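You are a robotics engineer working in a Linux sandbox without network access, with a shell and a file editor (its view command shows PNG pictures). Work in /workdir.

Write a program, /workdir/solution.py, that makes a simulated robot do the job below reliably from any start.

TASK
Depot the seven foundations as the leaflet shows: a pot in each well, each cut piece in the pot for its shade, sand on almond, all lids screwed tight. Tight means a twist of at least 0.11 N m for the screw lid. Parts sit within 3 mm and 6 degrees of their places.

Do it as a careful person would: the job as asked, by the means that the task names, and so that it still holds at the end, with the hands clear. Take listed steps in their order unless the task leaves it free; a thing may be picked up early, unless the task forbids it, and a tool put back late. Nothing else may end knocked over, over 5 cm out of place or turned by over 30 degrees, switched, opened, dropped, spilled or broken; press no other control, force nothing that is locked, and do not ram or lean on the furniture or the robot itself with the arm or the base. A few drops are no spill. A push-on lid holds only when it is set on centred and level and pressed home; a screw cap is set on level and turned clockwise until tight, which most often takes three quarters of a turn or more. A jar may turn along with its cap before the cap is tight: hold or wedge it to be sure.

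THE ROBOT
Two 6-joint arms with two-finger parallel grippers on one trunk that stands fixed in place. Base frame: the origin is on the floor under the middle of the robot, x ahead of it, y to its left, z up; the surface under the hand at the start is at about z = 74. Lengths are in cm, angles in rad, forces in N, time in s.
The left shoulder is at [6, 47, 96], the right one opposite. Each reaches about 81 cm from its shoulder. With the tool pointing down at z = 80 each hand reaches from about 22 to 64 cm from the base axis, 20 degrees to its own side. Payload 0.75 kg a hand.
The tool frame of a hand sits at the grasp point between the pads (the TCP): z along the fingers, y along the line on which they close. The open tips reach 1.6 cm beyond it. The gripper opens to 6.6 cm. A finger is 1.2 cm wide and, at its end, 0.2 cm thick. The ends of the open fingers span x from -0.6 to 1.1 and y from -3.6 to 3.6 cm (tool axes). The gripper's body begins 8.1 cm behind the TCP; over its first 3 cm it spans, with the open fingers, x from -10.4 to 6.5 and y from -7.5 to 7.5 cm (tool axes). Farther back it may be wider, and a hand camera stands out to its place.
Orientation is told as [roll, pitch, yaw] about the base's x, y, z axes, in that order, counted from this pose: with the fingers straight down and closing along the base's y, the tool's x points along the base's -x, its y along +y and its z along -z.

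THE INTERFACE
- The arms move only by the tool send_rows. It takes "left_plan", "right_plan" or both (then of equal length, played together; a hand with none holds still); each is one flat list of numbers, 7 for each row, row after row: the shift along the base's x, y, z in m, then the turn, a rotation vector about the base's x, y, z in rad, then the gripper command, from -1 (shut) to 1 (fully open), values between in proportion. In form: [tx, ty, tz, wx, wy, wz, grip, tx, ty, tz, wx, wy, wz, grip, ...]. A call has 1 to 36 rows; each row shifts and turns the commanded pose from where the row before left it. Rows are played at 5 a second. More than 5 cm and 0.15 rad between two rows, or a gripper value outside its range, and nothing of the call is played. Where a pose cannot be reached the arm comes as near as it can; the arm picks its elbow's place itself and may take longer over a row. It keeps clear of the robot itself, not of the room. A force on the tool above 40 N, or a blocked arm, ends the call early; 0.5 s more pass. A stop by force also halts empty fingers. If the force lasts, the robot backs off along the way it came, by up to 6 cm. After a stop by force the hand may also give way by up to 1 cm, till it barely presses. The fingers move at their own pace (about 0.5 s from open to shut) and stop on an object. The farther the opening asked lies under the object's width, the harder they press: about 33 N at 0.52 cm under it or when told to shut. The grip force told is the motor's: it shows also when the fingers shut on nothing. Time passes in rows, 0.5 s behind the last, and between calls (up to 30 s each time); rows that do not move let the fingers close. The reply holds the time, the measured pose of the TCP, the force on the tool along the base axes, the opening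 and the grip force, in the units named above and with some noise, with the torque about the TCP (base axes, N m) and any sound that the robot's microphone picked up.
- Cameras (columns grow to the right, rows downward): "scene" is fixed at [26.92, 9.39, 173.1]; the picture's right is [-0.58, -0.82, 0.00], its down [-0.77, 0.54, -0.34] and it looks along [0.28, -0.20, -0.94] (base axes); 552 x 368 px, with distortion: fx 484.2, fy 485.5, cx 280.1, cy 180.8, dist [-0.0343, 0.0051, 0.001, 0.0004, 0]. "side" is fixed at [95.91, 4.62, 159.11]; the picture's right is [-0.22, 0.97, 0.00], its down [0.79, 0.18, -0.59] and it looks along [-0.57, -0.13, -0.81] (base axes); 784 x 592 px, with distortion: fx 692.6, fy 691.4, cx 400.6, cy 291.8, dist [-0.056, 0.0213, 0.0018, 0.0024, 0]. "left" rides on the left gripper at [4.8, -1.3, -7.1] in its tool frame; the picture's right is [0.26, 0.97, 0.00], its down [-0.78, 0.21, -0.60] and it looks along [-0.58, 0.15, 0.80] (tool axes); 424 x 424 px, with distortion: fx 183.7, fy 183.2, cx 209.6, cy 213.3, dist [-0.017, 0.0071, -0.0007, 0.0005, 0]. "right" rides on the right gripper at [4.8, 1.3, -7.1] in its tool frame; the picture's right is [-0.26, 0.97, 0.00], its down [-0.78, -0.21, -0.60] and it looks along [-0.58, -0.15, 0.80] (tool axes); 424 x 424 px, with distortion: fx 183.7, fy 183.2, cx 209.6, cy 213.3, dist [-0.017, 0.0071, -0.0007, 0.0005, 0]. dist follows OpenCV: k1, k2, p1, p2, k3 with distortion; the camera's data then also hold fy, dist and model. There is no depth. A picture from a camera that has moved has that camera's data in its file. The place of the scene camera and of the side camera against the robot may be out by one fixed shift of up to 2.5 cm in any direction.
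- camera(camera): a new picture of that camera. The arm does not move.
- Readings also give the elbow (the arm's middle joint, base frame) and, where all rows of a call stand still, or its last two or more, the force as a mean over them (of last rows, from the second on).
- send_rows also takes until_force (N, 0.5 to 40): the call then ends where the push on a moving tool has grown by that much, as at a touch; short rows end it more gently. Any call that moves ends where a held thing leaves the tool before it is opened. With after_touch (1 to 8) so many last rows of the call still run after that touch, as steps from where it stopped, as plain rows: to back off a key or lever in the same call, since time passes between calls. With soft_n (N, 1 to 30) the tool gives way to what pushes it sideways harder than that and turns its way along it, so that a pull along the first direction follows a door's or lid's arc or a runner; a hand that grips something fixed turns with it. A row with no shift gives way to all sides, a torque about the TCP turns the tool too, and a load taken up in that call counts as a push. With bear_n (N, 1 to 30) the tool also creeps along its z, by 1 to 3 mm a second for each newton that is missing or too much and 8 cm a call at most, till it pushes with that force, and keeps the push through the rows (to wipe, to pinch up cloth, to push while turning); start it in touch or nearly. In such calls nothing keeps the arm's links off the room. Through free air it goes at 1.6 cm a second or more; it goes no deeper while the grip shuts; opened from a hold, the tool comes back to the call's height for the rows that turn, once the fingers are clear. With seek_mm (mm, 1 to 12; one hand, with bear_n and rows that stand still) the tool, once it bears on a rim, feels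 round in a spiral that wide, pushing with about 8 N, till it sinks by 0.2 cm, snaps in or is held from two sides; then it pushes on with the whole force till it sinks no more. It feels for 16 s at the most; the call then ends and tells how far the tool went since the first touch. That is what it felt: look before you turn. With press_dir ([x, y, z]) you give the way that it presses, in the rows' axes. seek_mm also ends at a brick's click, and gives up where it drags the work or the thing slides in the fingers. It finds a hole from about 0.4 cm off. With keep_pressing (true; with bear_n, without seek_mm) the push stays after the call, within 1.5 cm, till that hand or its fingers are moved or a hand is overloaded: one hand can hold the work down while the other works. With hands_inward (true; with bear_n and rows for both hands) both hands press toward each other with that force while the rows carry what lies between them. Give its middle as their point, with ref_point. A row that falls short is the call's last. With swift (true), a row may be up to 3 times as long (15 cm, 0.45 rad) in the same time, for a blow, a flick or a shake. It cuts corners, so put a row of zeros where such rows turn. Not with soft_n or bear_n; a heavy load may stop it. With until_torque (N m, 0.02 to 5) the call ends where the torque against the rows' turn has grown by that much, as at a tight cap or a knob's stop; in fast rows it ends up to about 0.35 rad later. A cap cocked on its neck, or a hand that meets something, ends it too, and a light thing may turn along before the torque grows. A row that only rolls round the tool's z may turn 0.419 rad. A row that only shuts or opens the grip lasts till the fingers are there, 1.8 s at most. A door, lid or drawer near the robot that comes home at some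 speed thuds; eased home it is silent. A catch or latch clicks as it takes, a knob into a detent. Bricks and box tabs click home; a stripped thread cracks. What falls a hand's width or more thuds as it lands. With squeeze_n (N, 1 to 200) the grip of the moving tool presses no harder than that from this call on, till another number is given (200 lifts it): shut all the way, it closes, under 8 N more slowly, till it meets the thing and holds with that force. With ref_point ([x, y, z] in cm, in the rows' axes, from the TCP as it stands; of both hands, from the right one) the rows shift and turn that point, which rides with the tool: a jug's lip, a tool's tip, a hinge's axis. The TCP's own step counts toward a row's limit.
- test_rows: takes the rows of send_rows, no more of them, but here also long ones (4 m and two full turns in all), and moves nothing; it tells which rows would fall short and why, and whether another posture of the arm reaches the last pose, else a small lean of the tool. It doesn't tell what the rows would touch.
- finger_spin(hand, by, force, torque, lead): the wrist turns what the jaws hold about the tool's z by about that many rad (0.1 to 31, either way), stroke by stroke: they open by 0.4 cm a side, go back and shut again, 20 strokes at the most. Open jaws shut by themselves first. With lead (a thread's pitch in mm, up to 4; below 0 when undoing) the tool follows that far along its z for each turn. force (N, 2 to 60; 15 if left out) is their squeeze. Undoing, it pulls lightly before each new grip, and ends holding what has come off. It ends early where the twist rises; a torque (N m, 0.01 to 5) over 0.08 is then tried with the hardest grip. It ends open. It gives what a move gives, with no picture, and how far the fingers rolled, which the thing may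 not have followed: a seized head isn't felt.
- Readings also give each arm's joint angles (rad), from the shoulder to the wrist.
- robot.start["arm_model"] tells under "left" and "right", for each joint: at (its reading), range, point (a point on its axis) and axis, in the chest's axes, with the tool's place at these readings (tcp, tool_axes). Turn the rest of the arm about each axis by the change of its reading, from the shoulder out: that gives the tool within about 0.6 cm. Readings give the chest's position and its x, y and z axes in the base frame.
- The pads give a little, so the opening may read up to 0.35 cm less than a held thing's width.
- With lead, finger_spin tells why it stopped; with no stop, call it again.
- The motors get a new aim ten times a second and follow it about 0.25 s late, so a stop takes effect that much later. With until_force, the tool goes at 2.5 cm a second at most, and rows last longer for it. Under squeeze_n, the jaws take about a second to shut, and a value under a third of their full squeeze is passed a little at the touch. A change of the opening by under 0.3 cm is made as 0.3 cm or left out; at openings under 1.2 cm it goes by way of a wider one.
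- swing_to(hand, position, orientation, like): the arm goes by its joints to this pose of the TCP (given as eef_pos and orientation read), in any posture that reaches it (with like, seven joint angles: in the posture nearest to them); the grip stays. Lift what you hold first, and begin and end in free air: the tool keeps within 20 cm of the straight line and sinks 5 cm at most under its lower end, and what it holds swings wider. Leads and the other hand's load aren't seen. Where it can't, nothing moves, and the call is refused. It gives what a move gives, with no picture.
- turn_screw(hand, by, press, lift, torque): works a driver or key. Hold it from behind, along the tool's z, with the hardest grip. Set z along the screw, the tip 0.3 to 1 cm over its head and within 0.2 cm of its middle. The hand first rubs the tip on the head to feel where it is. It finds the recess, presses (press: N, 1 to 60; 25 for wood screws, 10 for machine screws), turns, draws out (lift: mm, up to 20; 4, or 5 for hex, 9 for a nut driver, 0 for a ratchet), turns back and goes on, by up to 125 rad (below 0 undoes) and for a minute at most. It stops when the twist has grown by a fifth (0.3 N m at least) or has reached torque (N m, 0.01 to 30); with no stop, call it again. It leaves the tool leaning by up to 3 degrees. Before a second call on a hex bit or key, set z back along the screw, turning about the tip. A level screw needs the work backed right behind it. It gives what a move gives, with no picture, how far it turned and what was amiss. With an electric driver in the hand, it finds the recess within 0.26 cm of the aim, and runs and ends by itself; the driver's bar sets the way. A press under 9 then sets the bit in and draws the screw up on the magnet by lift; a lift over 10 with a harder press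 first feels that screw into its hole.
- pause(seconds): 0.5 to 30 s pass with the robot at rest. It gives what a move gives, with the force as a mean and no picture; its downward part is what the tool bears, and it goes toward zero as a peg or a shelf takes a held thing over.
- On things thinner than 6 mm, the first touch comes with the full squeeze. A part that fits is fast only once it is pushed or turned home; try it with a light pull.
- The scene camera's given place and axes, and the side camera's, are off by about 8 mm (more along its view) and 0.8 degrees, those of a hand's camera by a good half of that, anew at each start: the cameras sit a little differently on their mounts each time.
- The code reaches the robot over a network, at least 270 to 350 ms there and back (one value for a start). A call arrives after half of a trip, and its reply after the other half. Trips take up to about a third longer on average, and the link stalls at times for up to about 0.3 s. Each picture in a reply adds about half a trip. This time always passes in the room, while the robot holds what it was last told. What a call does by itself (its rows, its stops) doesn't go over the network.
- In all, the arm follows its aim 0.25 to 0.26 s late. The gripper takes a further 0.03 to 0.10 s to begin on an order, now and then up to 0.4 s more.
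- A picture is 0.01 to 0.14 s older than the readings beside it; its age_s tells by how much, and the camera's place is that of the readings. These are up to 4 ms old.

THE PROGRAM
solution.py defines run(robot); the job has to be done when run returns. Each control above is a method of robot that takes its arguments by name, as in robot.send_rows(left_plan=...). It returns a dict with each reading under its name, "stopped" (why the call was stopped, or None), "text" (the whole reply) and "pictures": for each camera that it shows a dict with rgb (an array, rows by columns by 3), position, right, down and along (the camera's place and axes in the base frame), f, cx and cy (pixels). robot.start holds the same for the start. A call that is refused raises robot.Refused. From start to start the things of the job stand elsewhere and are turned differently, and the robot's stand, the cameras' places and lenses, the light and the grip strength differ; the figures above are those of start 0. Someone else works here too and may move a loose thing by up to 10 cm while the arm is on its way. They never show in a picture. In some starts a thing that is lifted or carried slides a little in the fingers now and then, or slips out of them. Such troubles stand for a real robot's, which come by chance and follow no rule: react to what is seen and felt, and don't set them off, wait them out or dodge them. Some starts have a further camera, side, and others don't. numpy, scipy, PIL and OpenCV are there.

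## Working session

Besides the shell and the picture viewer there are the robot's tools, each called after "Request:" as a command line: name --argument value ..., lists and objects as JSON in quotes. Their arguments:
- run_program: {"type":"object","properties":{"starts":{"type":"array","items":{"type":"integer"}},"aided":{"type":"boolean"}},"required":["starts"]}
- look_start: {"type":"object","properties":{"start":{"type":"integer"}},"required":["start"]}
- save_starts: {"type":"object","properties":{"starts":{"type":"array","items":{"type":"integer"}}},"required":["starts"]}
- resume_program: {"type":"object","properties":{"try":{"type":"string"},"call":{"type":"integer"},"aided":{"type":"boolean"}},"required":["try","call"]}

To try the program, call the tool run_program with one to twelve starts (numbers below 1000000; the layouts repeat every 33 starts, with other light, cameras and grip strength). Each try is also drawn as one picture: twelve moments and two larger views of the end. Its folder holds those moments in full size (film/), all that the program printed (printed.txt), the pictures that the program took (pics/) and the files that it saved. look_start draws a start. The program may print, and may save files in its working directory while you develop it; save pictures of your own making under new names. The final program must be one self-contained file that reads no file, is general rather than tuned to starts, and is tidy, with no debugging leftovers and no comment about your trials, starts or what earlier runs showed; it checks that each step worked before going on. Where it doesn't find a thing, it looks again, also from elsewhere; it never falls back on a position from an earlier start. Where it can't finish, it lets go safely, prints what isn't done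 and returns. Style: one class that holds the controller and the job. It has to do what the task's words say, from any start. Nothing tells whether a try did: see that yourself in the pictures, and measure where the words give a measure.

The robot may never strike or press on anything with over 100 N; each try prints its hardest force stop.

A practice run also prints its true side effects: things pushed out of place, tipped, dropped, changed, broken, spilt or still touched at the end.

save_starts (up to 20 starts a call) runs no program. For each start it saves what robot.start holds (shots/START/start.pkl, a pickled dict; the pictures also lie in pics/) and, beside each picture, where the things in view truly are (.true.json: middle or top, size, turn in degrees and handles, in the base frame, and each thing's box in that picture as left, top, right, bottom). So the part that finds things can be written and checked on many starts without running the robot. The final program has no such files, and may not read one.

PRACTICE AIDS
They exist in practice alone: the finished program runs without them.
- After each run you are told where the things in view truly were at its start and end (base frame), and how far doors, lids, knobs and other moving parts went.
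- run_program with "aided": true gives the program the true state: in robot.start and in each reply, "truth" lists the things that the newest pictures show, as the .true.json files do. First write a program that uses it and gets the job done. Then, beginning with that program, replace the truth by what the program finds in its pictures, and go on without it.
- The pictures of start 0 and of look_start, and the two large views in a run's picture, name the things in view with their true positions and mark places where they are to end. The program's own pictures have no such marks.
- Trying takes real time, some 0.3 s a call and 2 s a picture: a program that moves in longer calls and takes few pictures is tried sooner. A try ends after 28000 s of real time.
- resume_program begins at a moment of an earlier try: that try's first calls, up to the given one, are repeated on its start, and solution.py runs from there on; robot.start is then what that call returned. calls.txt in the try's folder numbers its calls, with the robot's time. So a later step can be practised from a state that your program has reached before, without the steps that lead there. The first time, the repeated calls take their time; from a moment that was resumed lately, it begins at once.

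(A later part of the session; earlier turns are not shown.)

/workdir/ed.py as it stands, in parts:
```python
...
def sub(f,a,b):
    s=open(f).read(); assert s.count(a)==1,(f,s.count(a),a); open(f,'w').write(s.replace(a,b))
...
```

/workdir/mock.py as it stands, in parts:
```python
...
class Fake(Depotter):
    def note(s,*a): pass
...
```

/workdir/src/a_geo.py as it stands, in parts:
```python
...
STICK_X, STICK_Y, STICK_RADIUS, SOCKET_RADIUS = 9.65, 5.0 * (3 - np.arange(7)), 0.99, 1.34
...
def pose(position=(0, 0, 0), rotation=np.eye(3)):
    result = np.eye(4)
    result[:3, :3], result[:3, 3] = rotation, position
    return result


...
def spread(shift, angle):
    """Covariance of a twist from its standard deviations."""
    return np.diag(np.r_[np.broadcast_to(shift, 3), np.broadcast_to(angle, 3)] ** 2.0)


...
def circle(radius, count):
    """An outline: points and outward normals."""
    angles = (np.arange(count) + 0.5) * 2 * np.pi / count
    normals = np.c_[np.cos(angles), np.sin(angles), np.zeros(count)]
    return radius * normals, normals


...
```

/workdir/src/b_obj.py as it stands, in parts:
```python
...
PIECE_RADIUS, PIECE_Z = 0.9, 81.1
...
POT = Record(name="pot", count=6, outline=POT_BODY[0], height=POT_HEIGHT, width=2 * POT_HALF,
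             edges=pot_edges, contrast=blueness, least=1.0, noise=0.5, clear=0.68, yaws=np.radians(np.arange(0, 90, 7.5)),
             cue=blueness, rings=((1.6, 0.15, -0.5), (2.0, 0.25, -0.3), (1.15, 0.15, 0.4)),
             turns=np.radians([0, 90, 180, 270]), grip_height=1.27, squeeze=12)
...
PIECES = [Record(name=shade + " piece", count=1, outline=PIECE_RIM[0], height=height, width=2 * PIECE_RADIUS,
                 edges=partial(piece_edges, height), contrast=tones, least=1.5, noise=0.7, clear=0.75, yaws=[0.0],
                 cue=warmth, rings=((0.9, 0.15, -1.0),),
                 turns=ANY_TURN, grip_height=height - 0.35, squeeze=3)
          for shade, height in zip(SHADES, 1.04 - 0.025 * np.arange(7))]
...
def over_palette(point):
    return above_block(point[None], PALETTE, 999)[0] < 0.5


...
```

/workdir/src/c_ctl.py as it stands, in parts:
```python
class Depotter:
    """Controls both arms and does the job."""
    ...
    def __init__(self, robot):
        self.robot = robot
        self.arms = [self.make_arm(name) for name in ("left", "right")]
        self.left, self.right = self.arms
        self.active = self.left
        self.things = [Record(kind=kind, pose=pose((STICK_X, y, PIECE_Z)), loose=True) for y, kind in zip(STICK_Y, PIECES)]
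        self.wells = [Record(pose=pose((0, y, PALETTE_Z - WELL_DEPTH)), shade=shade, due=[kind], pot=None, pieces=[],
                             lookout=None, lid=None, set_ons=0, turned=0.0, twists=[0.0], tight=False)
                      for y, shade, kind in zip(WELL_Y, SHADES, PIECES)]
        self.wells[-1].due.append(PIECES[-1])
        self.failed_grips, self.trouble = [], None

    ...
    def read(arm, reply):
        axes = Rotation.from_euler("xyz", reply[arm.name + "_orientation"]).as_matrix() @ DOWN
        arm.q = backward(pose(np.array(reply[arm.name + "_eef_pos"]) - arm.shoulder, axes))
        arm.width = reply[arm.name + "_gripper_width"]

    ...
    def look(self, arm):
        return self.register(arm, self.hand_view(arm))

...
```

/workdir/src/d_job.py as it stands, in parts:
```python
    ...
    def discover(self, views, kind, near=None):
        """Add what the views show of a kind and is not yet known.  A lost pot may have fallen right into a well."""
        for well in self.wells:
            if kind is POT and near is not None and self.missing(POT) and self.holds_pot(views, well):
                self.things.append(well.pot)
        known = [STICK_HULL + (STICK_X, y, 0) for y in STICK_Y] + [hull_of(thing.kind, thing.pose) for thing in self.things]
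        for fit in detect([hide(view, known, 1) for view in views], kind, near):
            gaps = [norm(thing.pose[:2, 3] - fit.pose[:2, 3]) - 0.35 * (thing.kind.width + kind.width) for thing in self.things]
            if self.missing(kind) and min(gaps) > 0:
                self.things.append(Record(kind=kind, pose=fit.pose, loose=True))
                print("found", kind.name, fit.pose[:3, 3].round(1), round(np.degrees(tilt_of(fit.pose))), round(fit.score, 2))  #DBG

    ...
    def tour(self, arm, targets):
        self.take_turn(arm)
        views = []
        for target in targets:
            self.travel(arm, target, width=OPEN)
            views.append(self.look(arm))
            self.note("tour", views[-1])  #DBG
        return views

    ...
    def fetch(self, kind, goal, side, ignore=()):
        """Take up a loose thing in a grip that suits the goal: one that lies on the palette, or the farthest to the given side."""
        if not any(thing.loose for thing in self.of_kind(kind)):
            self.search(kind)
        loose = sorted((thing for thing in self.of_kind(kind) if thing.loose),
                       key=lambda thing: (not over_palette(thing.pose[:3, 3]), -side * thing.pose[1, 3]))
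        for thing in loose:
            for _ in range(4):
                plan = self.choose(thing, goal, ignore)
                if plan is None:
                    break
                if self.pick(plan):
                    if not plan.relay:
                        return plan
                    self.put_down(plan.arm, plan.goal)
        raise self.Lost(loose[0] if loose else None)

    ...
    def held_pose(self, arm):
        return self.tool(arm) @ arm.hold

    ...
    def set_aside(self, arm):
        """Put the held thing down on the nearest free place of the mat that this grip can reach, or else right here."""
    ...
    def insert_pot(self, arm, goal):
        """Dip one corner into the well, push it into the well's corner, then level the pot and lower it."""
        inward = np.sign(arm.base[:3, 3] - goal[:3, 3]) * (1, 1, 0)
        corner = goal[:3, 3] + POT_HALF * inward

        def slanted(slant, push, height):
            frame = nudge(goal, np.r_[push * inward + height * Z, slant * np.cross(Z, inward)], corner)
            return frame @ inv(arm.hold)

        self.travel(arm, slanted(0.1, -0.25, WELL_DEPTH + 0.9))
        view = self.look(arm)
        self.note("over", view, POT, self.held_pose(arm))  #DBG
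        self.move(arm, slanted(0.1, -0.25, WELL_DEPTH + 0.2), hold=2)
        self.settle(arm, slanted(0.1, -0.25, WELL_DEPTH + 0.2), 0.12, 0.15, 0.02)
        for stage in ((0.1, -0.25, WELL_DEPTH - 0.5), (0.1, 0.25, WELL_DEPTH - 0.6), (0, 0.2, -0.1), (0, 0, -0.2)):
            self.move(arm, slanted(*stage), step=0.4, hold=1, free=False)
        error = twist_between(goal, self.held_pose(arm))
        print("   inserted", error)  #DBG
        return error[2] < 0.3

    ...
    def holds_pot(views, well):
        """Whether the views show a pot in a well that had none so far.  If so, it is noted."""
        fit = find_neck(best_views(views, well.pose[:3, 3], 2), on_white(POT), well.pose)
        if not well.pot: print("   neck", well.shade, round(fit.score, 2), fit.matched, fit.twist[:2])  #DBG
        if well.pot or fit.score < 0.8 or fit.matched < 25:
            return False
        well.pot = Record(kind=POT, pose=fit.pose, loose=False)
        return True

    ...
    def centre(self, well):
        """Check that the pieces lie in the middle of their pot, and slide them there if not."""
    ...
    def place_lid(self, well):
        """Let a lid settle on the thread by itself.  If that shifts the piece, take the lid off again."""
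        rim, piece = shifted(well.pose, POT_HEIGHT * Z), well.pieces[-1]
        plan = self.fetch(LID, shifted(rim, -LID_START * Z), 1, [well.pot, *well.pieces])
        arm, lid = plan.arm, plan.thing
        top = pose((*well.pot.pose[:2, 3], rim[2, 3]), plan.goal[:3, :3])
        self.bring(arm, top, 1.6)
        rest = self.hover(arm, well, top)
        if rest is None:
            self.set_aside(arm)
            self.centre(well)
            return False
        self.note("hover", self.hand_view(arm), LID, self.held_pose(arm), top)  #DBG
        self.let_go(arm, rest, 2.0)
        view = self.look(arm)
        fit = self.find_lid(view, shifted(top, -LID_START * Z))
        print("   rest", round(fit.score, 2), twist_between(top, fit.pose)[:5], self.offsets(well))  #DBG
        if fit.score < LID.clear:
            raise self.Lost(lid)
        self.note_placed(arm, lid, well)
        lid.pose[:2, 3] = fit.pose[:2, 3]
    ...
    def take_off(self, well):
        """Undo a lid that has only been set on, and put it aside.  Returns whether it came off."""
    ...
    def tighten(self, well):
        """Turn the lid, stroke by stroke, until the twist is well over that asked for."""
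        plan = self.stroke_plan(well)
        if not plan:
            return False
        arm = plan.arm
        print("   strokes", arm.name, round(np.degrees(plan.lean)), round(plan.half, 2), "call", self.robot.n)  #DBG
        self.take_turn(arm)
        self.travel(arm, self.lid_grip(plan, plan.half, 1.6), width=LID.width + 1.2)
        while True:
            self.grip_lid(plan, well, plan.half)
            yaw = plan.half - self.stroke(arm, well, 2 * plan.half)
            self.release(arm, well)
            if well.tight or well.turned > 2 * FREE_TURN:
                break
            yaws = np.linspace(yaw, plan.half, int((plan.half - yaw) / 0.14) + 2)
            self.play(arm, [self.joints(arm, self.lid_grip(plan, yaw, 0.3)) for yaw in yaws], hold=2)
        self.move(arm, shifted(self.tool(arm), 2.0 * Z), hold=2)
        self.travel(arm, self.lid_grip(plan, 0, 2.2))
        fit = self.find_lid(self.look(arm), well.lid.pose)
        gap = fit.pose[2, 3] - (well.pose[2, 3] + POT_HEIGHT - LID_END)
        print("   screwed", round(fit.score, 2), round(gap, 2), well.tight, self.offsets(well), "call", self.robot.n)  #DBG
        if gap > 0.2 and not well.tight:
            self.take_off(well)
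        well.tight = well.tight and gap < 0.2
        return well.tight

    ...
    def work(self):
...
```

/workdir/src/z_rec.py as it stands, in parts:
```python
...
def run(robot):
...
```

```bash
cd /workdir; cat src/a_geo.py
```

```text
"""Depot seven foundations: pots into the palette's wells, pieces into the pots, lids screwed on.

Lengths are in cm and angles in rad.  A pose is a 4 x 4 matrix; a twist is a shift followed by a
rotation vector.  The work frame is the palette's: its origin lies under the middle of the row of
wells, y runs along the row and z is the height above the floor.
"""
import itertools
from functools import partial
from types import SimpleNamespace as Record

import cv2
import numpy as np
from numpy.linalg import inv, norm
from scipy.spatial import ConvexHull
from scipy.spatial.transform import Rotation

X, Y, Z = np.eye(3)
DOWN = np.diag([-1.0, 1.0, -1.0])

# The work place.
TABLE_Z, MAT_Z, PALETTE_Z, RACK_Z, STICK_Z = 74.0, 74.8, 76.0, 76.93, 81.2
WORK_AREA = (-23.0, 30.0, -50.0, 50.0)
MAT = (-15.2, 12.88, -28.05, 28.05)
PALETTE = (-4.62, 2.64, -18.62, 18.62)
RACK = (7.56, 11.75, -17.19, 17.19)
SWATCH = (-3.27, -2.29, 1.785)
WELL_Y = 6.3 * (2.5 - np.arange(6))
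WELL_HALF, WELL_DEPTH = 1.865, 0.8
STICK_X, STICK_Y, STICK_RADIUS, SOCKET_RADIUS = 9.65, 5.0 * (3 - np.arange(7)), 0.99, 1.34
SHADES = ("cocoa", "chestnut", "amber", "toffee", "honey", "almond", "sand")

# The arms.  Joints: azimuth, shoulder, elbow, forearm roll, wrist pitch, spin.
UPPER_ARM, FOREARM, HAND = np.array([5.955, 0.0, 30.0]), 30.0, 19.97
REACH, FIRM_REACH, STEADY_REACH = 59.0, 56.5, 54.0  # of the wrist; near full stretch the arm is unsteady
PLATFORM, PLATFORM_Z = (-50.0, 18.0, -90.0, 90.0), 83.0  # the robot's own shelf, in its base frame
JOINT_LOW = np.array([-2.6, -1.6, 0.3, -2.9, 0.25, -2.82])
JOINT_HIGH = np.array([2.6, 1.17, 2.9, 2.9, 2.1, 2.82])
FRICTION_BAND = np.array([2.8, 13.0, 6.0, 2.5, 3.0, 3.0]) * 1e-3
SAG, SAG_DOUBT = np.array([0, 0.3, 0.4, 0.5, 0, 0]) * 1e-3, np.array([0.01, 0.15, 0.2, 1.0, 1.0, 0.01]) * 1e-3
AIM_DOUBT = np.array([0.4, 0.4, 0.6, 0.012, 0.012, 0.008])
AIM_JITTER = np.diag([0.04, 0.04, 0.04, 0.0015, 0.0015, 0.0015]) ** 2
ARM_ERROR = np.r_[[0.05] * 6, [2.5] * 3, 0.01, 0.01, 0.001, [0.1] * 3, [0.003] * 3]
LOCAL_ERROR = np.array([0.06, 0.06, 0.06, 0.005, 0.005, 0.003])
ERROR_PRIOR = np.diag(np.r_[ARM_ERROR, LOCAL_ERROR] ** 2)
ROW_UNITS = np.array([100, 100, 100, 1, 1, 1])
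OPEN = 6.6
TIP = np.array([0.31, 0.0, 1.66])
PARKED = np.block([[DOWN, np.c_[[28.0, 0.0, 2.0]]], [np.array([0, 0, 0, 1])]])  # in the shoulder's frame
MOUNT = {"left": (4.8, -1.27, -7.05, -0.544, -0.418, 1.264), "right": (4.8, 1.27, -7.05, -0.448, -0.583, 1.759)}


# ---------------------------------------------------------------- poses and kinematics

def turn(vector):
    return cv2.Rodrigues(np.asarray(vector, float))[0]


def pose(position=(0, 0, 0), rotation=np.eye(3)):
    result = np.eye(4)
    result[:3, :3], result[:3, 3] = rotation, position
    return result


def carry(frame, points):
    return np.asarray(points, float) @ frame[:3, :3].T + frame[:3, 3]


def nudge(frame, twist, pivot=None):
    """The pose turned about the pivot (its own origin by default) and shifted."""
    pivot = frame[:3, 3] if pivot is None else pivot
    rotation = turn(twist[3:])
    return pose(pivot + rotation @ (frame[:3, 3] - pivot) + twist[:3], rotation @ frame[:3, :3])


def shifted(frame, shift):
    return pose(frame[:3, 3] + shift, frame[:3, :3])


def twist_between(start, end):
    return np.r_[end[:3, 3] - start[:3, 3], Rotation.from_matrix(end[:3, :3] @ start[:3, :3].T).as_rotvec()]


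def pointing(yaw, lean):
    """Tool axes with the fingers down, then leaning forward, then turned about the vertical."""
    return turn(yaw * Z) @ turn(-lean * Y) @ DOWN


def spread(shift, angle):
    """Covariance of a twist from its standard deviations."""
    return np.diag(np.r_[np.broadcast_to(shift, 3), np.broadcast_to(angle, 3)] ** 2.0)


def above_block(points, area, top):
    """Distance of points from a block that stands on the table."""
    gaps = np.c_[np.maximum(area[0] - points[:, 0], points[:, 0] - area[1]),
                 np.maximum(area[2] - points[:, 1], points[:, 1] - area[3]), points[:, 2] - top]
    return norm(np.maximum(gaps, 0), axis=1) + np.minimum(gaps.max(1), 0)


def above_post(points, centre, radius, top):
    gaps = np.c_[norm(points[:, :2] - centre[:2], axis=1) - radius, points[:, 2] - top]
    return norm(np.maximum(gaps, 0), axis=1) + np.minimum(gaps.max(1), 0)


def forward(q):
    """Pose of the tool in the shoulder's frame."""
    axes = turn(q[0] * Z) @ turn(q[1] * Y)
    elbow = axes @ UPPER_ARM
    axes = axes @ turn(q[2] * Y)
    wrist = elbow + FOREARM * axes[:, 2]
    axes = axes @ turn(q[3] * Z) @ turn(q[4] * Y) @ turn(q[5] * Z)
    return pose(wrist + HAND * axes[:, 2], axes)


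def wrist_of(tool):
    return tool[:3, 3] - HAND * tool[:3, 2]


def arm_angles(wrist):
    """The first three joints, elbow up, for a place of the wrist."""
    upper, crank = norm(UPPER_ARM), np.arctan2(UPPER_ARM[0], UPPER_ARM[2])
    span = np.clip(norm(wrist), 1.0, upper + FOREARM - 1e-6)
    lift = np.arccos((upper ** 2 + span ** 2 - FOREARM ** 2) / (2 * upper * span))
    bend = np.arccos((span ** 2 - upper ** 2 - FOREARM ** 2) / (2 * upper * FOREARM))
    slope = np.arctan2(norm(wrist[:2]), wrist[2])
    return np.array([np.arctan2(wrist[1], wrist[0]), slope - lift - crank, bend + crank])


def backward(tool):
    """Joints for a pose of the tool in the shoulder's frame."""
    q = arm_angles(wrist_of(tool))
    rest = (turn(q[0] * Z) @ turn((q[1] + q[2]) * Y)).T @ tool[:3, :3]
    return np.r_[q, np.arctan2(rest[1, 2], rest[0, 2]), np.arccos(np.clip(rest[2, 2], -1, 1)),
                 np.arctan2(rest[2, 1], -rest[2, 0])]


def jacobian(function, q):
    base = function(q)
    return np.array([twist_between(base, function(q + step)) for step in 1e-5 * np.eye(len(q))]).T / 1e-5


# ---------------------------------------------------------------- pictures

def make_view(picture):
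    axes = np.array([picture["right"], picture["down"], picture["along"]], float).T
    u, _, vt = np.linalg.svd(axes)
    rgb = np.asarray(picture["rgb"], np.float32)
    return Record(pose=pose(picture["position"], u @ vt), rgb=rgb, grey=rgb.mean(2),
                  focal=np.array([picture["f"], picture.get("fy", picture["f"])]),
                  centre=np.array([picture["cx"], picture["cy"]]), lens=np.array(picture.get("dist", np.zeros(5))),
                  hidden=np.zeros(rgb.shape[:2], np.uint8))


def altered(record, **changes):
    return Record(**{**vars(record), **changes})


def project(view, points):
    local = (points - view.pose[:3, 3]) @ view.pose[:3, :3]
    depth = np.maximum(local[..., 2], 1e-3)
    x, y = local[..., 0] / depth, local[..., 1] / depth
    k1, k2, p1, p2 = view.lens[:4]
    r2 = np.minimum(x * x + y * y, 4.0)
    scale = 1 + r2 * (k1 + r2 * k2)
    pixels = np.stack([x * scale + 2 * p1 * x * y + p2 * (r2 + 2 * x * x),
                       y * scale + 2 * p2 * x * y + p1 * (r2 + 2 * y * y)], -1)
    return np.clip(pixels * view.focal + view.centre, -4000, 4000)


def sample(image, pixels, method=cv2.INTER_CUBIC):
    flat = pixels.reshape(-1, 2).astype(np.float32)
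    padded = np.concatenate([flat, np.zeros((1024 - len(flat) % 1024, 2), np.float32)]).reshape(-1, 1024, 2)
    values = cv2.remap(image, padded, None, method, borderMode=cv2.BORDER_REPLICATE)
    return values.reshape((-1,) + image.shape[2:])[:len(flat)].reshape(pixels.shape[:-1] + image.shape[2:])


def in_sight(view, pixels, margin=3):
    size = np.array(view.hidden.shape[::-1])
    inside = ((pixels > margin) & (pixels < size - 1 - margin)).all(-1)
    return inside & (sample(view.hidden, pixels, cv2.INTER_NEAREST) == 0)


def hide(view, hulls, margin=3):
    """A copy of the view in which the given convex bodies are masked."""
    mask = np.zeros_like(view.hidden)
    for points in hulls:
        if ((points - view.pose[:3, 3]) @ view.pose[:3, 2]).max() > 1:
            cv2.fillConvexPoly(mask, cv2.convexHull(project(view, points).round().astype(np.int32)), 1)
    return altered(view, hidden=view.hidden | cv2.dilate(mask, np.ones((2 * margin + 1,) * 2, np.uint8)))


def white_balance(views):
    """Gains that turn the palette's white into a neutral 200."""
    spots = np.array([(x, y, PALETTE_Z) for x in (-1, 0, 1) for y in (WELL_Y[1:] + WELL_Y[:-1]) / 2])
    colours = [sample(view.rgb, project(view, spots))[in_sight(view, project(view, spots))] for view in views]
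    return np.float32(200 / np.median(np.concatenate(colours), 0))


def plane_grid(area, height, step):
    x, y = np.meshgrid(np.arange(area[0], area[1], step), np.arange(area[2], area[3], step), indexing="ij")
    return np.stack([x, y, np.full_like(x, height)], -1)


# ---------------------------------------------------------------- edge models
# An edge model has one row for each sample: its point, the edge's direction and the brighter side.

def line_edge(start, end, bright, count, trim=0.05):
    start, end = np.array(start, float), np.array(end, float)
    points = start + np.linspace(trim, 1 - trim, count)[:, None] * (end - start)
    return np.c_[points, np.tile(np.r_[(end - start) / norm(end - start), bright], (count, 1))]


def rectangle_edges(area, height, inward, step, trim):
    x0, x1, y0, y1 = area
    corners = np.array([[x0, y0, height], [x1, y0, height], [x1, y1, height], [x0, y1, height]])
    edges = []
    for start, end in zip(corners, np.roll(corners, -1, 0)):
        length = norm(end - start)
        edges.append(line_edge(start, end, inward * np.cross(Z, end - start) / length,
                               max(2, int(length / step)), min(trim / length, 0.35)))
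    return np.concatenate(edges)


def circle(radius, count):
    """An outline: points and outward normals."""
    angles = (np.arange(count) + 0.5) * 2 * np.pi / count
    normals = np.c_[np.cos(angles), np.sin(angles), np.zeros(count)]
    return radius * normals, normals


def rounded_rectangle(area, radius, step):
    """An outline: points and outward normals."""
    x0, x1, y0, y1 = np.add(area, (radius, -radius, radius, -radius))
    corners = np.array([[x1, y0, 0], [x1, y1, 0], [x0, y1, 0], [x0, y0, 0]])
    cores, angles = [], []
    for k, (start, end) in enumerate(zip(corners, np.roll(corners, -1, 0))):
        count = int(norm(end - start) / step) + 2
        cores += [*np.linspace(start, end, count), end, end, end]
        angles += [90 * k] * count + [90 * k + 20, 90 * k + 45, 90 * k + 70]
    normals = np.c_[np.cos(np.radians(angles)), np.sin(np.radians(angles)), np.zeros(len(angles))]
    return np.array(cores) + radius * normals, normals


def silhouette(outline, low, high, eye, bright=-1):
    """Edges of a prism where its surface turns away from the eye; bright is -1 if the prism is the brighter."""
    points, normals = outline
    facing = ((eye - points) * normals).sum(1) > 0
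    edges = [np.c_[points + height * Z, np.cross(Z, normals), bright * (normals + cap * Z)]
             [facing != (cap * (eye[2] - height) > 0)] for height, cap in ((low, -1), (high, 1))]
    for index in np.flatnonzero(facing != np.roll(facing, 1)):
        point, normal = (points[index] + points[index - 1]) / 2, normals[index] + normals[index - 1]
        edges.append(line_edge(point + low * Z, point + high * Z, bright * normal, 3, 0.25))
    return np.concatenate(edges)


def flanks(centre, radius, low, high, eye):
    """The two outlines of a dark upright cylinder."""
    away = (centre - eye) * (1, 1, 0)
    away, sine = away / (norm(away) + 1e-9), radius / max(norm(away), 1.01 * radius)
    normals = [side * np.cross(Z, away) * np.sqrt(1 - sine ** 2) - away * sine for side in (1, -1)]
    return np.concatenate([line_edge(centre + radius * n + low * Z, centre + radius * n + high * Z, n, 6) for n in normals])


def resolved(edges, room, eye):
    """The edges that the eye can tell from a neighbouring edge which lies off them by room."""
    sight = edges[:, :3] - eye
    across = np.cross(sight, edges[:, 3:6])
    return edges[np.abs((across * room).sum(1)) > 0.02 * norm(across, axis=1) * norm(sight, axis=1)]


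MAT_OUTLINE = rounded_rectangle(MAT, 1.5, 1.0)
RACK_OUTLINE = rounded_rectangle(RACK, 0.02, 0.7)
SOCKET_EDGES = np.concatenate([np.c_[points + (STICK_X, y, RACK_Z), np.cross(Z, normals), normals]
                               for y in STICK_Y for points, normals in [circle(SOCKET_RADIUS, 18)]])
STICK_HULL = np.concatenate([circle(1.1 * STICK_RADIUS, 16)[0] + height * Z for height in (RACK_Z, STICK_Z)])
BORDER_EDGES = rectangle_edges(PALETTE, PALETTE_Z, 1, 0.6, 1.9)
SWATCH_EDGES = np.concatenate([rectangle_edges((*SWATCH[:2], y - SWATCH[2], y + SWATCH[2]), PALETTE_Z, -1, 0.45, 0.3)
                               for y in WELL_Y])
WELL_EDGES = np.concatenate([rectangle_edges((-WELL_HALF, WELL_HALF, y - WELL_HALF, y + WELL_HALF), PALETTE_Z, -1, 0.5, 0.45)
                             for y in WELL_Y])
PALETTE_EDGES = np.concatenate([BORDER_EDGES, SWATCH_EDGES, WELL_EDGES])


def rough_fixture_edges(eye):
    return np.concatenate([PALETTE_EDGES, silhouette(MAT_OUTLINE, TABLE_Z + 0.25, MAT_Z, eye, 1)])


def facing(edges, eye):
    """How squarely the bright side of each level edge is turned toward the eye."""
    sight = (eye - edges[:, :3]) * (1, 1, 0)
    return (sight * edges[:, 6:]).sum(1) / (norm(sight, axis=1) + 1e-9)


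def clear_of_rack(edges, eye):
    """The edges that the rack does not hide."""
    slopes = (eye - edges[:, :3]) / (eye[2] - edges[:, 2:3])
    gaps = [above_block(edges[:, :3] + slopes * (height - edges[:, 2:3]), RACK, 99) for height in (RACK_Z - 1, RACK_Z)]
    return edges[np.min(gaps, 0) > 0.5]


def fixture_edges(eye):
    side_shows = facing(BORDER_EDGES, eye)[:, None] < 0
    rack = silhouette(RACK_OUTLINE, MAT_Z + 0.13, RACK_Z, eye)
    return np.concatenate([
        clear_of_rack(silhouette(MAT_OUTLINE, TABLE_Z + 0.25, MAT_Z, eye, 1), eye),
        resolved(BORDER_EDGES, np.where(side_shows, (PALETTE_Z - MAT_Z) * Z, 0.9 * BORDER_EDGES[:, 6:]), eye),
        resolved(SWATCH_EDGES, SWATCH_EDGES[:, 6:] * (0.55, 1.5, 0), eye),
        resolved(WELL_EDGES, WELL_EDGES[:, 6:] * np.where(WELL_EDGES[:, :1] < 0, (0.4, 0.9, 0), (0.75, 0.9, 0)), eye),
        rack[rack[:, 0] < RACK[1] - 1.5], SOCKET_EDGES[facing(SOCKET_EDGES, eye) > 0.1],
        *(flanks(np.array([STICK_X, y, 0]), STICK_RADIUS, RACK_Z + 1.0, STICK_Z - 0.7, eye) for y in STICK_Y)])


def finger_edges(width):
    """Outlines of both fingers in the tool's frame."""
    edges = []
    for side in (1, -1):
        near, far, far_root, outer, outer_root = np.array(
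            [[0.793, 0, 1.68], [-0.166, 0, 1.656], [-2.406, 0.615, -4.5], [0.793, 0.21, 1.68], [1.543, 1.771, -2]]
        ) * (1, side, 1) + side * width / 2 * Y
        edges += [line_edge(far, far_root, -side * Y, 24, 0.03), line_edge(outer, outer_root, Z, 24, 0.03),
                  line_edge(near, far, -side * Y, 8, 0.25)]
    return np.concatenate(edges)


def finger_hulls(width):
    hull = np.array([[0.8, 0, 1.68], [0.8, 0.21, 1.68], [-0.17, 0, 1.66], [-2.4, 0.6, -4.5], [-3, 0.8, -6.3],
                     [1.54, 1.77, -2], [2.2, 3.6, -2.6], [2.2, 7, -2.6], [1.8, 0.5, -4.5], [-1, 1, -7.5], [0, 7, -6]])
    return [(hull + width / 2 * Y) * (1, side, 1) for side in (1, -1)]


# ---------------------------------------------------------------- fitting models to pictures

def edge_pixels(view, frame, edges):
    """Visible samples of an edge model: points, pixels and normals toward the brighter side."""
    points = carry(frame, edges[:, :3])
    pixels = project(view, points)
    along = project(view, carry(frame, edges[:, :3] + 0.01 * edges[:, 3:6])) - pixels
    bright = project(view, carry(frame, edges[:, :3] + 0.01 * edges[:, 6:9])) - pixels
    normals = np.c_[-along[:, 1], along[:, 0]] / (norm(along, axis=1, keepdims=True) + 1e-12)
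    normals *= np.where((normals * bright).sum(1) < 0, -1, 1)[:, None]
    seen = in_sight(view, pixels) & ((points - view.pose[:3, 3]) @ view.pose[:3, 2] > 1)
    return points[seen], pixels[seen], normals[seen], seen


def find_steps(image, pixels, normals, reach, least):
    """Offsets along the normals to the nearest strong rise in brightness or change of colour, and whether there is one."""
    offsets = np.arange(-reach - 1.5, reach + 1.51, 0.5)
    across = np.c_[-normals[:, 1], normals[:, 0]]
    profile = sum(sample(image, (pixels + k * across)[:, None] + offsets[:, None] * normals[:, None])
                  for k in (-1, 0, 1)) / 3
    slope, offsets = (profile[:, 4:] - profile[:, :-4]) / 2, offsets[2:-2]
    slope = norm(slope, axis=2) / np.sqrt(3) if slope.ndim == 3 else slope
    best = np.argmax((slope * np.exp(-0.5 * (offsets / (1.5 * reach)) ** 2))[:, 1:-1], 1) + 1
    before, peak, after = (slope[np.arange(len(best)), best + k] for k in (-1, 0, 1))
    found = (peak >= before) & (peak >= after) & (peak > least)
    return np.where(found, offsets[best] + 0.25 * (before - after) / np.minimum(before - 2 * peak + after, -1e-6), 0), found


def pixel_gradients(view, points, pixels, normals, pivot):
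    """How far each sample moves along its normal for a twist of the body about the pivot."""
    by_shift = np.stack([((project(view, points + 1e-3 * axis) - pixels) * normals).sum(1) for axis in np.eye(3)], 1) / 1e-3
    return np.c_[by_shift, np.cross(points - pivot, by_shift)]


def fit_edges(views, shape, frame, covariance, reaches, pivot=None, least=3.0, noise=0.5, twist=np.zeros(6)):
    """Refine the pose of a body whose edge model is shape(eye), from a guess of the given covariance."""
    pivot = frame[:3, 3] if pivot is None else pivot
    prior = inv(covariance)
    for reach in reaches:
        current, parts = nudge(frame, twist, pivot), []
        for view in views:
            edges = shape(carry(inv(current), view.pose[:3, 3]))
            points, pixels, normals, _ = edge_pixels(view, current, edges)
            parts.append((pixel_gradients(view, points, pixels, normals, pivot + twist[:3]),
                          *find_steps(view.grey, pixels, normals, reach, least)))
        gradients, offsets, found = (np.concatenate(column) for column in zip(*parts))
        step = np.zeros(6)
        for _ in range(4):
            weights = found / (1 + ((offsets - gradients @ step) / (0.3 * reach)) ** 2) ** 2 / noise ** 2
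            information = gradients.T @ (gradients * weights[:, None])
            step = np.linalg.solve(information + prior, gradients.T @ (weights * offsets) - prior @ twist)
        twist = twist + step
    matched = int((found & (np.abs(offsets - gradients @ step) < 1)).sum())
    return Record(pose=nudge(frame, twist, pivot), twist=twist, information=information, matched=matched,
                  share=matched / max(len(found), 1), evidence=(information + prior) @ twist)


def find_fingers(views, mount):
    """Fit the open fingers, which stay in place while the backdrop changes from view to view."""
    backdrop = np.percentile([view.grey for view in views], 75, axis=0).astype(np.float32)
    fits = [fit_edges([altered(views[0], pose=mount, grey=backdrop)], lambda eye: finger_edges(OPEN), np.eye(4),
                      spread(0.4, 0.005), (18, 14, 10, 6, 4, 3, 2, 2), mount[:3, 3], least=6, twist=np.r_[shift, 0, 0, 0])
            for shift in itertools.product((0, 0.6, -0.6), (0, 0.6, -0.6), (0, 0.8, -0.8))]
    return max(fits, key=lambda fit: fit.matched)


def search_fixture(view, centre, span, yaws, tilts):
    """Find the fixture in a picture whose camera pose is only roughly known.  Returns the best fit."""
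    step, eye = 0.3, view.pose[:3, 3]
    half = np.array([6.0, 20.0])
    template = np.zeros((*np.ceil(2 * half / step).astype(int), 2), np.float32)
    np.add.at(template, tuple(((PALETTE_EDGES[:, :2] + half) / step).round().astype(int).T), PALETTE_EDGES[:, 6:8])
    grid = plane_grid((-half[0] - span, half[0] + span, -half[1] - span, half[1] + span), PALETTE_Z, step)
    guesses = []
    for yaw, roll, pitch in itertools.product(yaws, tilts, tilts):
        frame = nudge(pose((*centre[:2], 0), turn(yaw * Z)), np.array([0, 0, 0, roll, pitch, 0]), eye)
        pixels = project(view, carry(frame, grid))
        flat = cv2.GaussianBlur(np.log(sample(view.grey, pixels, cv2.INTER_LINEAR) + 20), (0, 0), 1.0)
        slopes = np.dstack(np.gradient(flat))
        slopes *= (in_sight(view, pixels) / (norm(slopes, axis=2) + 0.02))[..., None]
        scores = cv2.matchTemplate(slopes.astype(np.float32), template, cv2.TM_CCORR)
        cell = np.unravel_index(scores.argmax(), scores.shape)
        guesses.append((scores.max(), frame @ pose((*(np.array(cell) * step - span), 0))))
    guesses.sort(key=lambda guess: -guess[0])
    fits = [fit_edges([view], rough_fixture_edges, frame, spread(2.0, 0.08), (8, 6, 4, 3, 2, 2, 1.5),
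                      carry(frame, PALETTE_Z * Z)) for _, frame in guesses[:4]]
    return max(fits, key=lambda fit: fit.matched)
```

```bash
cd /workdir; cat src/b_obj.py; cat ed.py
```

```text
# ---------------------------------------------------------------- the loose things
# Each thing's frame lies in the middle of its underside, with z along its axis.

POT_HALF, POT_SHOULDER, POT_HEIGHT, POT_FLOOR = 1.8, 1.7, 2.44, 0.52
LID_RADIUS, LID_HEIGHT, LID_PITCH = 1.85, 1.1, 0.32
LID_START, LID_END = 0.38, 0.68  # how far the lid reaches over the neck when set on and when tight
TIGHT = 0.11  # N m
GIVE = 0.03  # by so much the hand gives, unread, when it rests on something
SKID = 0.08  # by so much the fingertips move outward as they come to rest on something
FREE_TURN = 5.3  # about so far a lid turns before it begins to bind
PIECE_RADIUS, PIECE_Z = 0.9, 81.1
CENTRED = 0.12  # a piece that lies farther than this from the middle of its pot is slid there
POT_BODY = rounded_rectangle((-1.815, 1.815, -1.815, 1.815), 0.42, 0.3)
LID_RIM, LID_TOP, LID_WINDOW = circle(1.855, 64), circle(1.835, 64), circle(1.413, 44)
PIECE_RIM = circle(0.89, 40)


def neck_edges(eye):
    """The far top and the near foot of the neck, and the near top and the far foot of its bore."""
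    rings = ((1.53, 2.46, -1, -1), (1.535, 1.89, -1, 1), (1.28, 2.48, 1, 1), (1.315, 1.77, 1, -1))
    edges = [(ring_edges(circle(radius, 44), height, bright), bright * near) for radius, height, bright, near in rings]
    return np.concatenate([ring[side * facing(ring, eye) > 0] for ring, side in edges])


def pot_edges(eye):
    return np.concatenate([silhouette(POT_BODY, 0.09, POT_SHOULDER, eye), neck_edges(eye)])


def ring_edges(outline, height, bright):
    points, normals = outline
    return np.c_[points + height * Z, np.cross(Z, normals), bright * normals]


def lid_edges(eye):
    """The near foot and the far top of the dark skirt, and the clear window in the top."""
    foot, top, window = ring_edges(LID_RIM, 0.09, 1), ring_edges(LID_TOP, 1.0, 1), ring_edges(LID_WINDOW, LID_HEIGHT, -1)
    return np.concatenate([foot[facing(foot, eye) > 0.15], top[facing(top, eye) < 0.1], window])


def piece_edges(height, eye):
    return silhouette(PIECE_RIM, 0.05, height - 0.03, eye)


def face_edges(height, eye):
    """The part of a piece's top edge behind which its side does not show."""
    edges = ring_edges(PIECE_RIM, height - 0.03, 1)
    return edges[facing(edges, eye) < 0.1]


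def blueness(rgb):
    return rgb @ np.float32([-1.3, 0, 2.0])


def tint(rgb):
    return rgb @ np.float32([-2.3, 0, 2.6])


def lightness(rgb):
    return rgb @ np.float32([0.2, 0.3, 0.5])


def tones(rgb):
    """All three colours, with the dark ones drawn apart."""
    return 60 * np.log(np.maximum(rgb, 0) + 25)


def warmth(rgb):
    return 150 * (rgb[..., 0] - rgb[..., 2]) / (rgb.mean(-1) + 25)


# A kind of thing: how it looks (rings are radius, softness and weight of its round edges from above)
# and how it is gripped (turns are the hand's possible yaws about it).
ANY_TURN = np.radians(np.arange(-180, 180, 10))
UPRIGHT = np.radians(np.arange(0, 64, 3))
OVERHEAD = -np.radians([28, 31, 34, 37, 40, 43, 46, 49, 25, 22])  # leaning back, the hand has its camera right above its fingertips
POT = Record(name="pot", count=6, outline=POT_BODY[0], height=POT_HEIGHT, width=2 * POT_HALF,
             edges=pot_edges, contrast=blueness, least=1.0, noise=0.5, clear=0.68, yaws=np.radians(np.arange(0, 90, 7.5)),
             cue=blueness, rings=((1.6, 0.15, -0.5), (2.0, 0.25, -0.3), (1.15, 0.15, 0.4)),
             turns=np.radians([0, 90, 180, 270]), grip_height=1.27, squeeze=12)
LID = Record(name="lid", count=6, outline=LID_RIM[0], height=LID_HEIGHT, width=2 * LID_RADIUS,
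             edges=lid_edges, contrast=tones, least=1.5, noise=0.5, clear=0.8, yaws=[0.0],
             cue=lightness, rings=((1.82, 0.15, 1.0),),
             turns=ANY_TURN, grip_height=0.55, squeeze=25)
PIECES = [Record(name=shade + " piece", count=1, outline=PIECE_RIM[0], height=height, width=2 * PIECE_RADIUS,
                 edges=partial(piece_edges, height), contrast=tones, least=1.5, noise=0.7, clear=0.75, yaws=[0.0],
                 cue=warmth, rings=((0.9, 0.15, -1.0),),
                 turns=ANY_TURN, grip_height=height - 0.35, squeeze=3)
          for shade, height in zip(SHADES, 1.04 - 0.025 * np.arange(7))]


def hull_of(kind, frame):
    return carry(frame, np.r_[kind.outline, kind.outline + kind.height * Z])


def middle_of(kind, frame):
    return carry(frame, kind.height / 2 * Z)


def tilt_of(frame):
    return np.arccos(np.clip(frame[2, 2], -1, 1))


def yaw_of(frame):
    return np.arctan2(frame[1, 0] - frame[0, 1], frame[0, 0] + frame[1, 1])


def on_stick(thing):
    return thing.pose[2, 3] > RACK_Z + 3


def over_palette(point):
    return above_block(point[None], PALETTE, 999)[0] < 0.5


def tinted(view, kind):
    return altered(view, grey=kind.contrast(view.rgb).astype(np.float32))


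def on_white(kind):
    """Against the white palette only its tint shows a pot."""
    return altered(kind, contrast=tint, cue=tint) if kind is POT else kind


def ground(points):
    """Height of the table or the fixture under the points."""
    def within(area, margin=0.0):
        return above_block(points, np.add(area, (margin, -margin, margin, -margin)), 999) < margin

    wells = np.any([within((-WELL_HALF, WELL_HALF, y - WELL_HALF, y + WELL_HALF)) for y in WELL_Y], 0)
    return np.select([within(RACK), wells, within(PALETTE), within(MAT, 1.5)],
                     [RACK_Z, PALETTE_Z - WELL_DEPTH, PALETTE_Z, MAT_Z], TABLE_Z)


def resting(kind, position, yaw):
    """Pose in which a thing rests at this place: level, or aslant on an edge."""
    axes = turn(yaw * Z)
    foot = np.concatenate([part * kind.outline for part in np.linspace(0.96, 0.1, 10)]) @ axes.T
    foot[:, 2] = ground(foot + position)
    facets = ConvexHull(np.r_[foot, np.zeros((1, 3))]).equations
    normal, height = min(((facet[:3], -facet[3] / facet[2]) for facet in facets if facet[2] > 0.1), key=lambda plane: plane[1])
    return pose((*position[:2], height), turn(np.cross(Z, normal)) @ axes)


def restings(kind, position, yaw, doubt):
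    """The different ways in which a thing may rest, if its place is known only within the doubt."""
    frames = []
    for shift in doubt * np.array([0 * X, X, -X, Y, -Y]):
        frame = shifted(resting(kind, position + shift, yaw), -shift)
        if all(misfit(frame, other) > 1 for other in frames):
            frames.append(frame)
    return frames


def misfit(first, second):
    """How much two poses differ in height and tilt; from 1 on they rest in different ways."""
    return max(abs(first[2, 3] - second[2, 3]) / 0.35, norm(first[:3, 2] - second[:3, 2]) / 0.15)


def slope_field(view, kind):
    """Gradients as complex numbers, with all clear edges counting alike.

    A change of colour has no bright side, so its angle is doubled.  Returns the field and that factor.
    """
    down, right = np.gradient(cv2.GaussianBlur(view.grey, (0, 0), 1.0), axis=(0, 1))
    slopes = right + 1j * down
    if slopes.ndim == 3:
        field, power = (slopes ** 2).mean(2) / ((np.abs(slopes) ** 2).mean(2) + kind.least ** 2), 2
    else:
        field, power = slopes / (np.abs(slopes) + kind.least), 1
    return np.dstack([field.real, field.imag]).astype(np.float32) * (view.hidden == 0)[..., None], power


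def agreement(views, kind, frames, shifts=np.zeros((1, 3))):
    """How well the thing's edges agree with the views, from -1 to 1, for each pose moved by each shift."""
    scores, counts = np.zeros((len(frames), len(shifts))), np.full((len(frames), 1), 5.0)
    for view in views:
        field, power = slope_field(view, kind)
        for score, count, frame in zip(scores, counts, frames):
            _, pixels, normals, _ = edge_pixels(view, frame, kind.edges(carry(inv(frame), view.pose[:3, 3]))[::2])
            moves = project(view, middle_of(kind, frame) + shifts) - project(view, middle_of(kind, frame))
            slopes, normals = sample(field, pixels + moves[:, None], cv2.INTER_LINEAR), (normals @ (1, 1j)) ** power
            score += slopes[..., 0] @ normals.real + slopes[..., 1] @ normals.imag
            count += len(pixels)
    return scores / counts


def scan(views, kind, frames, shifts):
    """Of the given poses, each moved by each of the shifts, the one that agrees best with the views."""
    scores = agreement(views, kind, frames, shifts)
    which, where = np.unravel_index(scores.argmax(), scores.shape)
    return shifted(frames[which], shifts[where])


def square_of_shifts(span, first=X, second=Y, step=0.12):
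    steps = np.arange(-span, span + step / 2, step)
    return (steps[:, None, None] * first + steps[:, None] * second).reshape(-1, 3)


def refine(view, kind, guess, covariance, span, pivot=None):
    """Fit a thing in one view, searching across the line of sight by up to span.  The fit has a score."""
    view, pivot = tinted(view, kind), middle_of(kind, guess) if pivot is None else pivot
    start = scan([view], kind, [guess], square_of_shifts(span, *view.pose[:3, :2].T, 0.06))
    fit = fit_edges([view], kind.edges, guess, covariance, (2.5, 2, 1.5, 1.5), pivot, kind.least, kind.noise,
                    np.r_[(start - guess)[:3, 3], 0, 0, 0])
    return altered(fit, score=fit.share + agreement([view], kind, [fit.pose])[0, 0])


def measure(views, kind, position, span):
    """Fit a thing that stands within span of the position.  Returns the best fit."""
    kind = on_white(kind) if over_palette(position) else kind
    views, fits = [tinted(view, kind) for view in views], []
    for frame in restings(kind, position, 0.0, span):
        frame = scan(views, kind, [frame @ pose(rotation=turn(yaw * Z)) for yaw in kind.yaws], square_of_shifts(span))
        for reaches in ((3, 2), (2, 1.5)):
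            guess = min(restings(kind, frame[:3, 3], yaw_of(frame), 0.25), key=partial(misfit, frame))
            guess = shifted(guess, (middle_of(kind, frame) - middle_of(kind, guess)) * (1, 1, 0))
            aslant = tilt_of(guess) > 0.02
            lean = 0.03 if aslant else 0.004
            fit = fit_edges(views, kind.edges, guess, spread((0.3, 0.3, 0.06), (lean, lean, 0.1)), reaches,
                            middle_of(kind, guess), kind.least, kind.noise)
            frame = fit.pose
        fits.append(altered(fit, score=fit.share + agreement(views, kind, [frame])[0, 0] - 0.03 * aslant))
    return max(fits, key=lambda fit: fit.score)


def view_weight(view, points):
    """How much a view counts at these points: the nearer and steeper it is, the more."""
    sight = points - view.pose[:3, 3]
    seen = in_sight(view, project(view, points)) & (sight @ view.pose[:3, 2] > 1)
    return seen * sight[..., 2] ** 4 / norm(sight, axis=-1) ** 6


def best_views(views, point, count):
    return sorted(views, key=lambda view: -view_weight(view, point[None])[0])[:count]


def find_neck(views, kind, frame):
    """Fit the neck of a pot that stands in its well.  The fit has a score."""
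    neck, views = altered(kind, edges=neck_edges), [tinted(view, kind) for view in views]
    fit = fit_edges(views, neck_edges, frame, spread((0.06, 0.06, 0.03), 0.003), (2, 1.5, 1.5), least=kind.least)
    return altered(fit, score=fit.share + agreement(views, neck, [fit.pose])[0, 0])


def find_face(views, kind, frame):
    """Fit the top of a piece that lies in its pot."""
    face, views = altered(kind, edges=partial(face_edges, kind.height)), [tinted(view, kind) for view in views]
    start = scan(views, face, [frame], square_of_shifts(0.42, step=0.06))
    return fit_edges(views, face.edges, frame, spread((0.3, 0.3, 0.02), 0.003), (2.5, 2, 1.5, 1.5), None,
                     kind.least, kind.noise, np.r_[(start - frame)[:3, 3], 0, 0, 0])


def ring_votes(views, kind, grid, step):
    """For each point of a level grid, how clearly the thing's round edges lie about it."""
    slopes, weights = 0, 1e-15
    for view in views:
        tone = sample(kind.cue(view.rgb).astype(np.float32), project(view, grid), cv2.INTER_LINEAR)
        slope, weight = np.dstack(np.gradient(cv2.GaussianBlur(tone, (0, 0), 1.0))), view_weight(view, grid)
        slopes = slopes + slope * (weight / (norm(slope, axis=2) + 0.7 * kind.least))[..., None]
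        weights = weights + weight
    offsets = np.dstack(np.mgrid[-18:19, -18:19]) * step
    distance = norm(offsets, axis=2) + 1e-9
    profile = sum(gain * np.exp(-0.5 * ((distance - radius) / soft) ** 2) / (radius * soft) for radius, soft, gain in kind.rings)
    kernels = offsets * (profile / distance)[..., None] * step ** 2 / (2 * np.pi) ** 1.5
    return sum(cv2.filter2D(slopes[..., axis] / weights, -1, kernels[..., axis]) for axis in (0, 1))


def detect(views, kind, near=None, step=0.15):
    """Fits of all that looks like this kind of thing, the clearest first.

    They are sought all over the table and the mat, or else near a given point and there also on the fixture.
    """
    grids = [plane_grid(WORK_AREA, support + 0.9 * kind.height, step) for support in (TABLE_Z, MAT_Z, PALETTE_Z, RACK_Z)]
    spots = plane_grid(WORK_AREA, TABLE_Z, step).reshape(-1, 3)
    palette, rack, leaflet = (gap.reshape(grids[0].shape[:2]) < 0.4 * kind.width for gap in (
        above_block(spots, PALETTE, 99), above_block(spots, RACK, 99), from_leaflet(spots) + 3))
    zones = [~(palette | rack | leaflet)] * 2
    if near is not None:
        zones = [zone & (norm(grids[0][..., :2] - near[:2], axis=2) < 15) for zone in (*zones, palette, rack)]
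    looks = kind, kind, on_white(kind), on_white(kind)
    votes = np.max([ring_votes(views, look, grid, step) * zone for look, grid, zone in zip(looks, grids, zones)], 0)
    peaks = (votes == cv2.dilate(votes, np.ones((27, 27)))) & (votes > 0.2)
    fits = []
    for vote, spot in sorted(zip(votes[peaks], grids[0][peaks]), key=lambda peak: -peak[0])[:14]:
        fit = measure(best_views(views, spot, 3), kind, spot, 0.7)
        fits.append(altered(fit, score=fit.score + 2 * vote))
    return sorted((fit for fit in fits if fit.score > kind.clear + 0.95), key=lambda fit: -fit.score)


# ---------------------------------------------------------------- room for the hand

def grip_pose(kind, yaw, lean):
    """Pose of the tool in the frame of the thing that it grips."""
    return pose(kind.grip_height * Z, pointing(yaw, lean)) @ pose((-0.25 - 0.35 * np.sin(lean), 0, -TIP[2]))


def hand_points(width):
    """Points on the surface of the fingers, the camera and the gripper's body, in the tool's frame."""
    depth, across, outward = (part.ravel() for part in np.meshgrid(
        [0, 0.4, 0.8, 1.3, 2, 3, 4, 5.5, 7, 8.5, 9.7], np.linspace(0, 1, 4), [0, 1]))
    finger = np.c_[-0.17 - 0.364 * depth + across * (0.96 + 0.57 * depth),
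                   width / 2 + 0.1 * depth + outward * (0.21 + 0.33 * depth), TIP[2] - depth]
    body = np.array([(x, y, z) for z, count in ((-8.1, 13), (-13, 7))
                     for x in np.linspace(-10.4, 6.5, count) for y in np.linspace(-7.5, 7.5, count)])
    camera = np.array([[6.5, y, -6.8] for y in (-3, 0, 3)])
    return np.r_[finger, finger * (1, -1, 1), camera, body[(body[:, 0] > -6) | (np.abs(body[:, 1]) < 5.1)]]


OPEN_HAND = hand_points(OPEN)


def from_thing(points, kind, frame):
    local = carry(inv(frame), points)
    if kind is POT:
        return above_block(local, (-POT_HALF, POT_HALF, -POT_HALF, POT_HALF), kind.height)
    return above_post(local, np.zeros(2), kind.width / 2, kind.height)


def from_leaflet(points):
    """Distance from the room that the leaflet may take up behind the rack."""
    return np.maximum((17.5 + 0.25 * (points[:, 2] - TABLE_Z) - points[:, 0]), np.abs(points[:, 1] + 1) - 24)


LANDMARK_SLACK = spread((0.01, 0.01, 0.5), 0.05)  # a piece seen from above tells little of height and tilt
A,B,C,D=('src/a_geo.py','src/b_obj.py','src/c_ctl.py','src/d_job.py')
def sub(f,a,b):
    s=open(f).read(); assert s.count(a)==1,(f,s.count(a),a); open(f,'w').write(s.replace(a,b))
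def between(f,a,b,new):
    s=open(f).read(); i=s.index(a); j=s.index(b,i+1) if b else len(s); open(f,'w').write(s[:i]+new+s[j:])
```

```bash
cd /workdir; cp -r src src_bak8; python - <<'P'
from ed import *
sub(C,"self.things = [Record(kind=kind, pose=pose((STICK_X, y, PIECE_Z)), loose=True) for y, kind in zip(STICK_Y, PIECES)]","self.things = [make_thing(kind, pose((STICK_X, y, PIECE_Z))) for y, kind in zip(STICK_Y, PIECES)]")
sub(D,"self.things.append(Record(kind=kind, pose=fit.pose, loose=True))","self.things.append(make_thing(kind, fit.pose))")
sub(D,"well.pot = Record(kind=POT, pose=fit.pose, loose=False)","well.pot = make_thing(POT, fit.pose, loose=False)")
sub(B,"def hull_of(kind, frame):",'''def make_thing(kind, frame, loose=True):
    return Record(kind=kind, pose=frame, loose=loose, failures=0)


def hull_of(kind, frame):''')
sub(D,'''"""Take up a loose thing in a grip that suits the goal: one that lies on the palette, or the farthest to the given side."""''',
'''"""Take up a loose thing in a grip that suits the goal.

        Of those that gave least trouble it is one that lies on the palette, or else the farthest to the given side.
        """''')
sub(D,"key=lambda thing: (not over_palette(thing.pose[:3, 3]), -side * thing.pose[1, 3]))","key=lambda thing: (thing.failures, not over_palette(thing.pose[:3, 3]), -side * thing.pose[1, 3]))")
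sub(D,'''        if rest is None:
            self.set_aside(arm)
            self.centre(well)
''','''        if rest is None:
            lid.failures += 1
            self.set_aside(arm)
            self.centre(well)
''')
sub(D,'''        if gap > 0.2 and not well.tight:
            self.take_off(well)
''','''        if not well.tight:
            well.lid.failures += 1
            self.take_off(well)
''')
sub(D,'''        view = self.look(arm)
        self.note("over", view, POT, self.held_pose(arm))  #DBG
''','''        self.look(arm)
''')
sub(B,'''

LANDMARK_SLACK = spread((0.01, 0.01, 0.5), 0.05)  # a piece seen from above tells little of height and tilt
''','')
sub(B,'''PIECE_RIM = circle(0.89, 40)
''','''PIECE_RIM = circle(0.89, 40)
LANDMARK_SLACK = spread((0.01, 0.01, 0.5), 0.05)  # a piece seen from above tells little of height and tilt
''')
P
tail -5 src/b_obj.py
cat > final.sh <<'E'
#!/bin/bash
cd /workdir
( cat src/a_geo.py src/b_obj.py src/c_ctl.py src/d_job.py | grep -v '#DBG'; printf '\n\ndef run(robot):\n    Depotter(robot).work()\n' ) > final.py
python -c "import ast;ast.parse(open('/workdir/final.py').read())"; wc -l final.py; awk '{ if (length>125) n++ } END {print n" lines over 125"}' final.py
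E
chmod +x final.sh; ./final.sh; python -m pyflakes final.py; python -m pycodestyle --max-line-length=140 final.py | head; awk 'length>125 {print NR": "length}' final.py | tr '\n' ' '; cat -s final.py | wc -l; grep -n -B2 -A2 '^class' final.py
```

```text
def from_leaflet(points):
    """Distance from the room that the leaflet may take up behind the rack."""
    return np.maximum((17.5 + 0.25 * (points[:, 2] - TABLE_Z) - points[:, 0]), np.abs(points[:, 1] + 1) - 24)
1794 final.py
16 lines over 125
495: 132 564: 127 686: 129 789: 128 934: 127 1120: 128 1189: 126 1234: 134 1360: 132 1362: 128 1392: 129 1473: 131 1571: 129 1667: 127 1705: 132 1790: 126 1706
745-
746-
747:class Depotter:
748-    """Controls both arms and does the job."""
749-
python3.13: No module named pyflakes
python3.13: No module named pycodestyle
```

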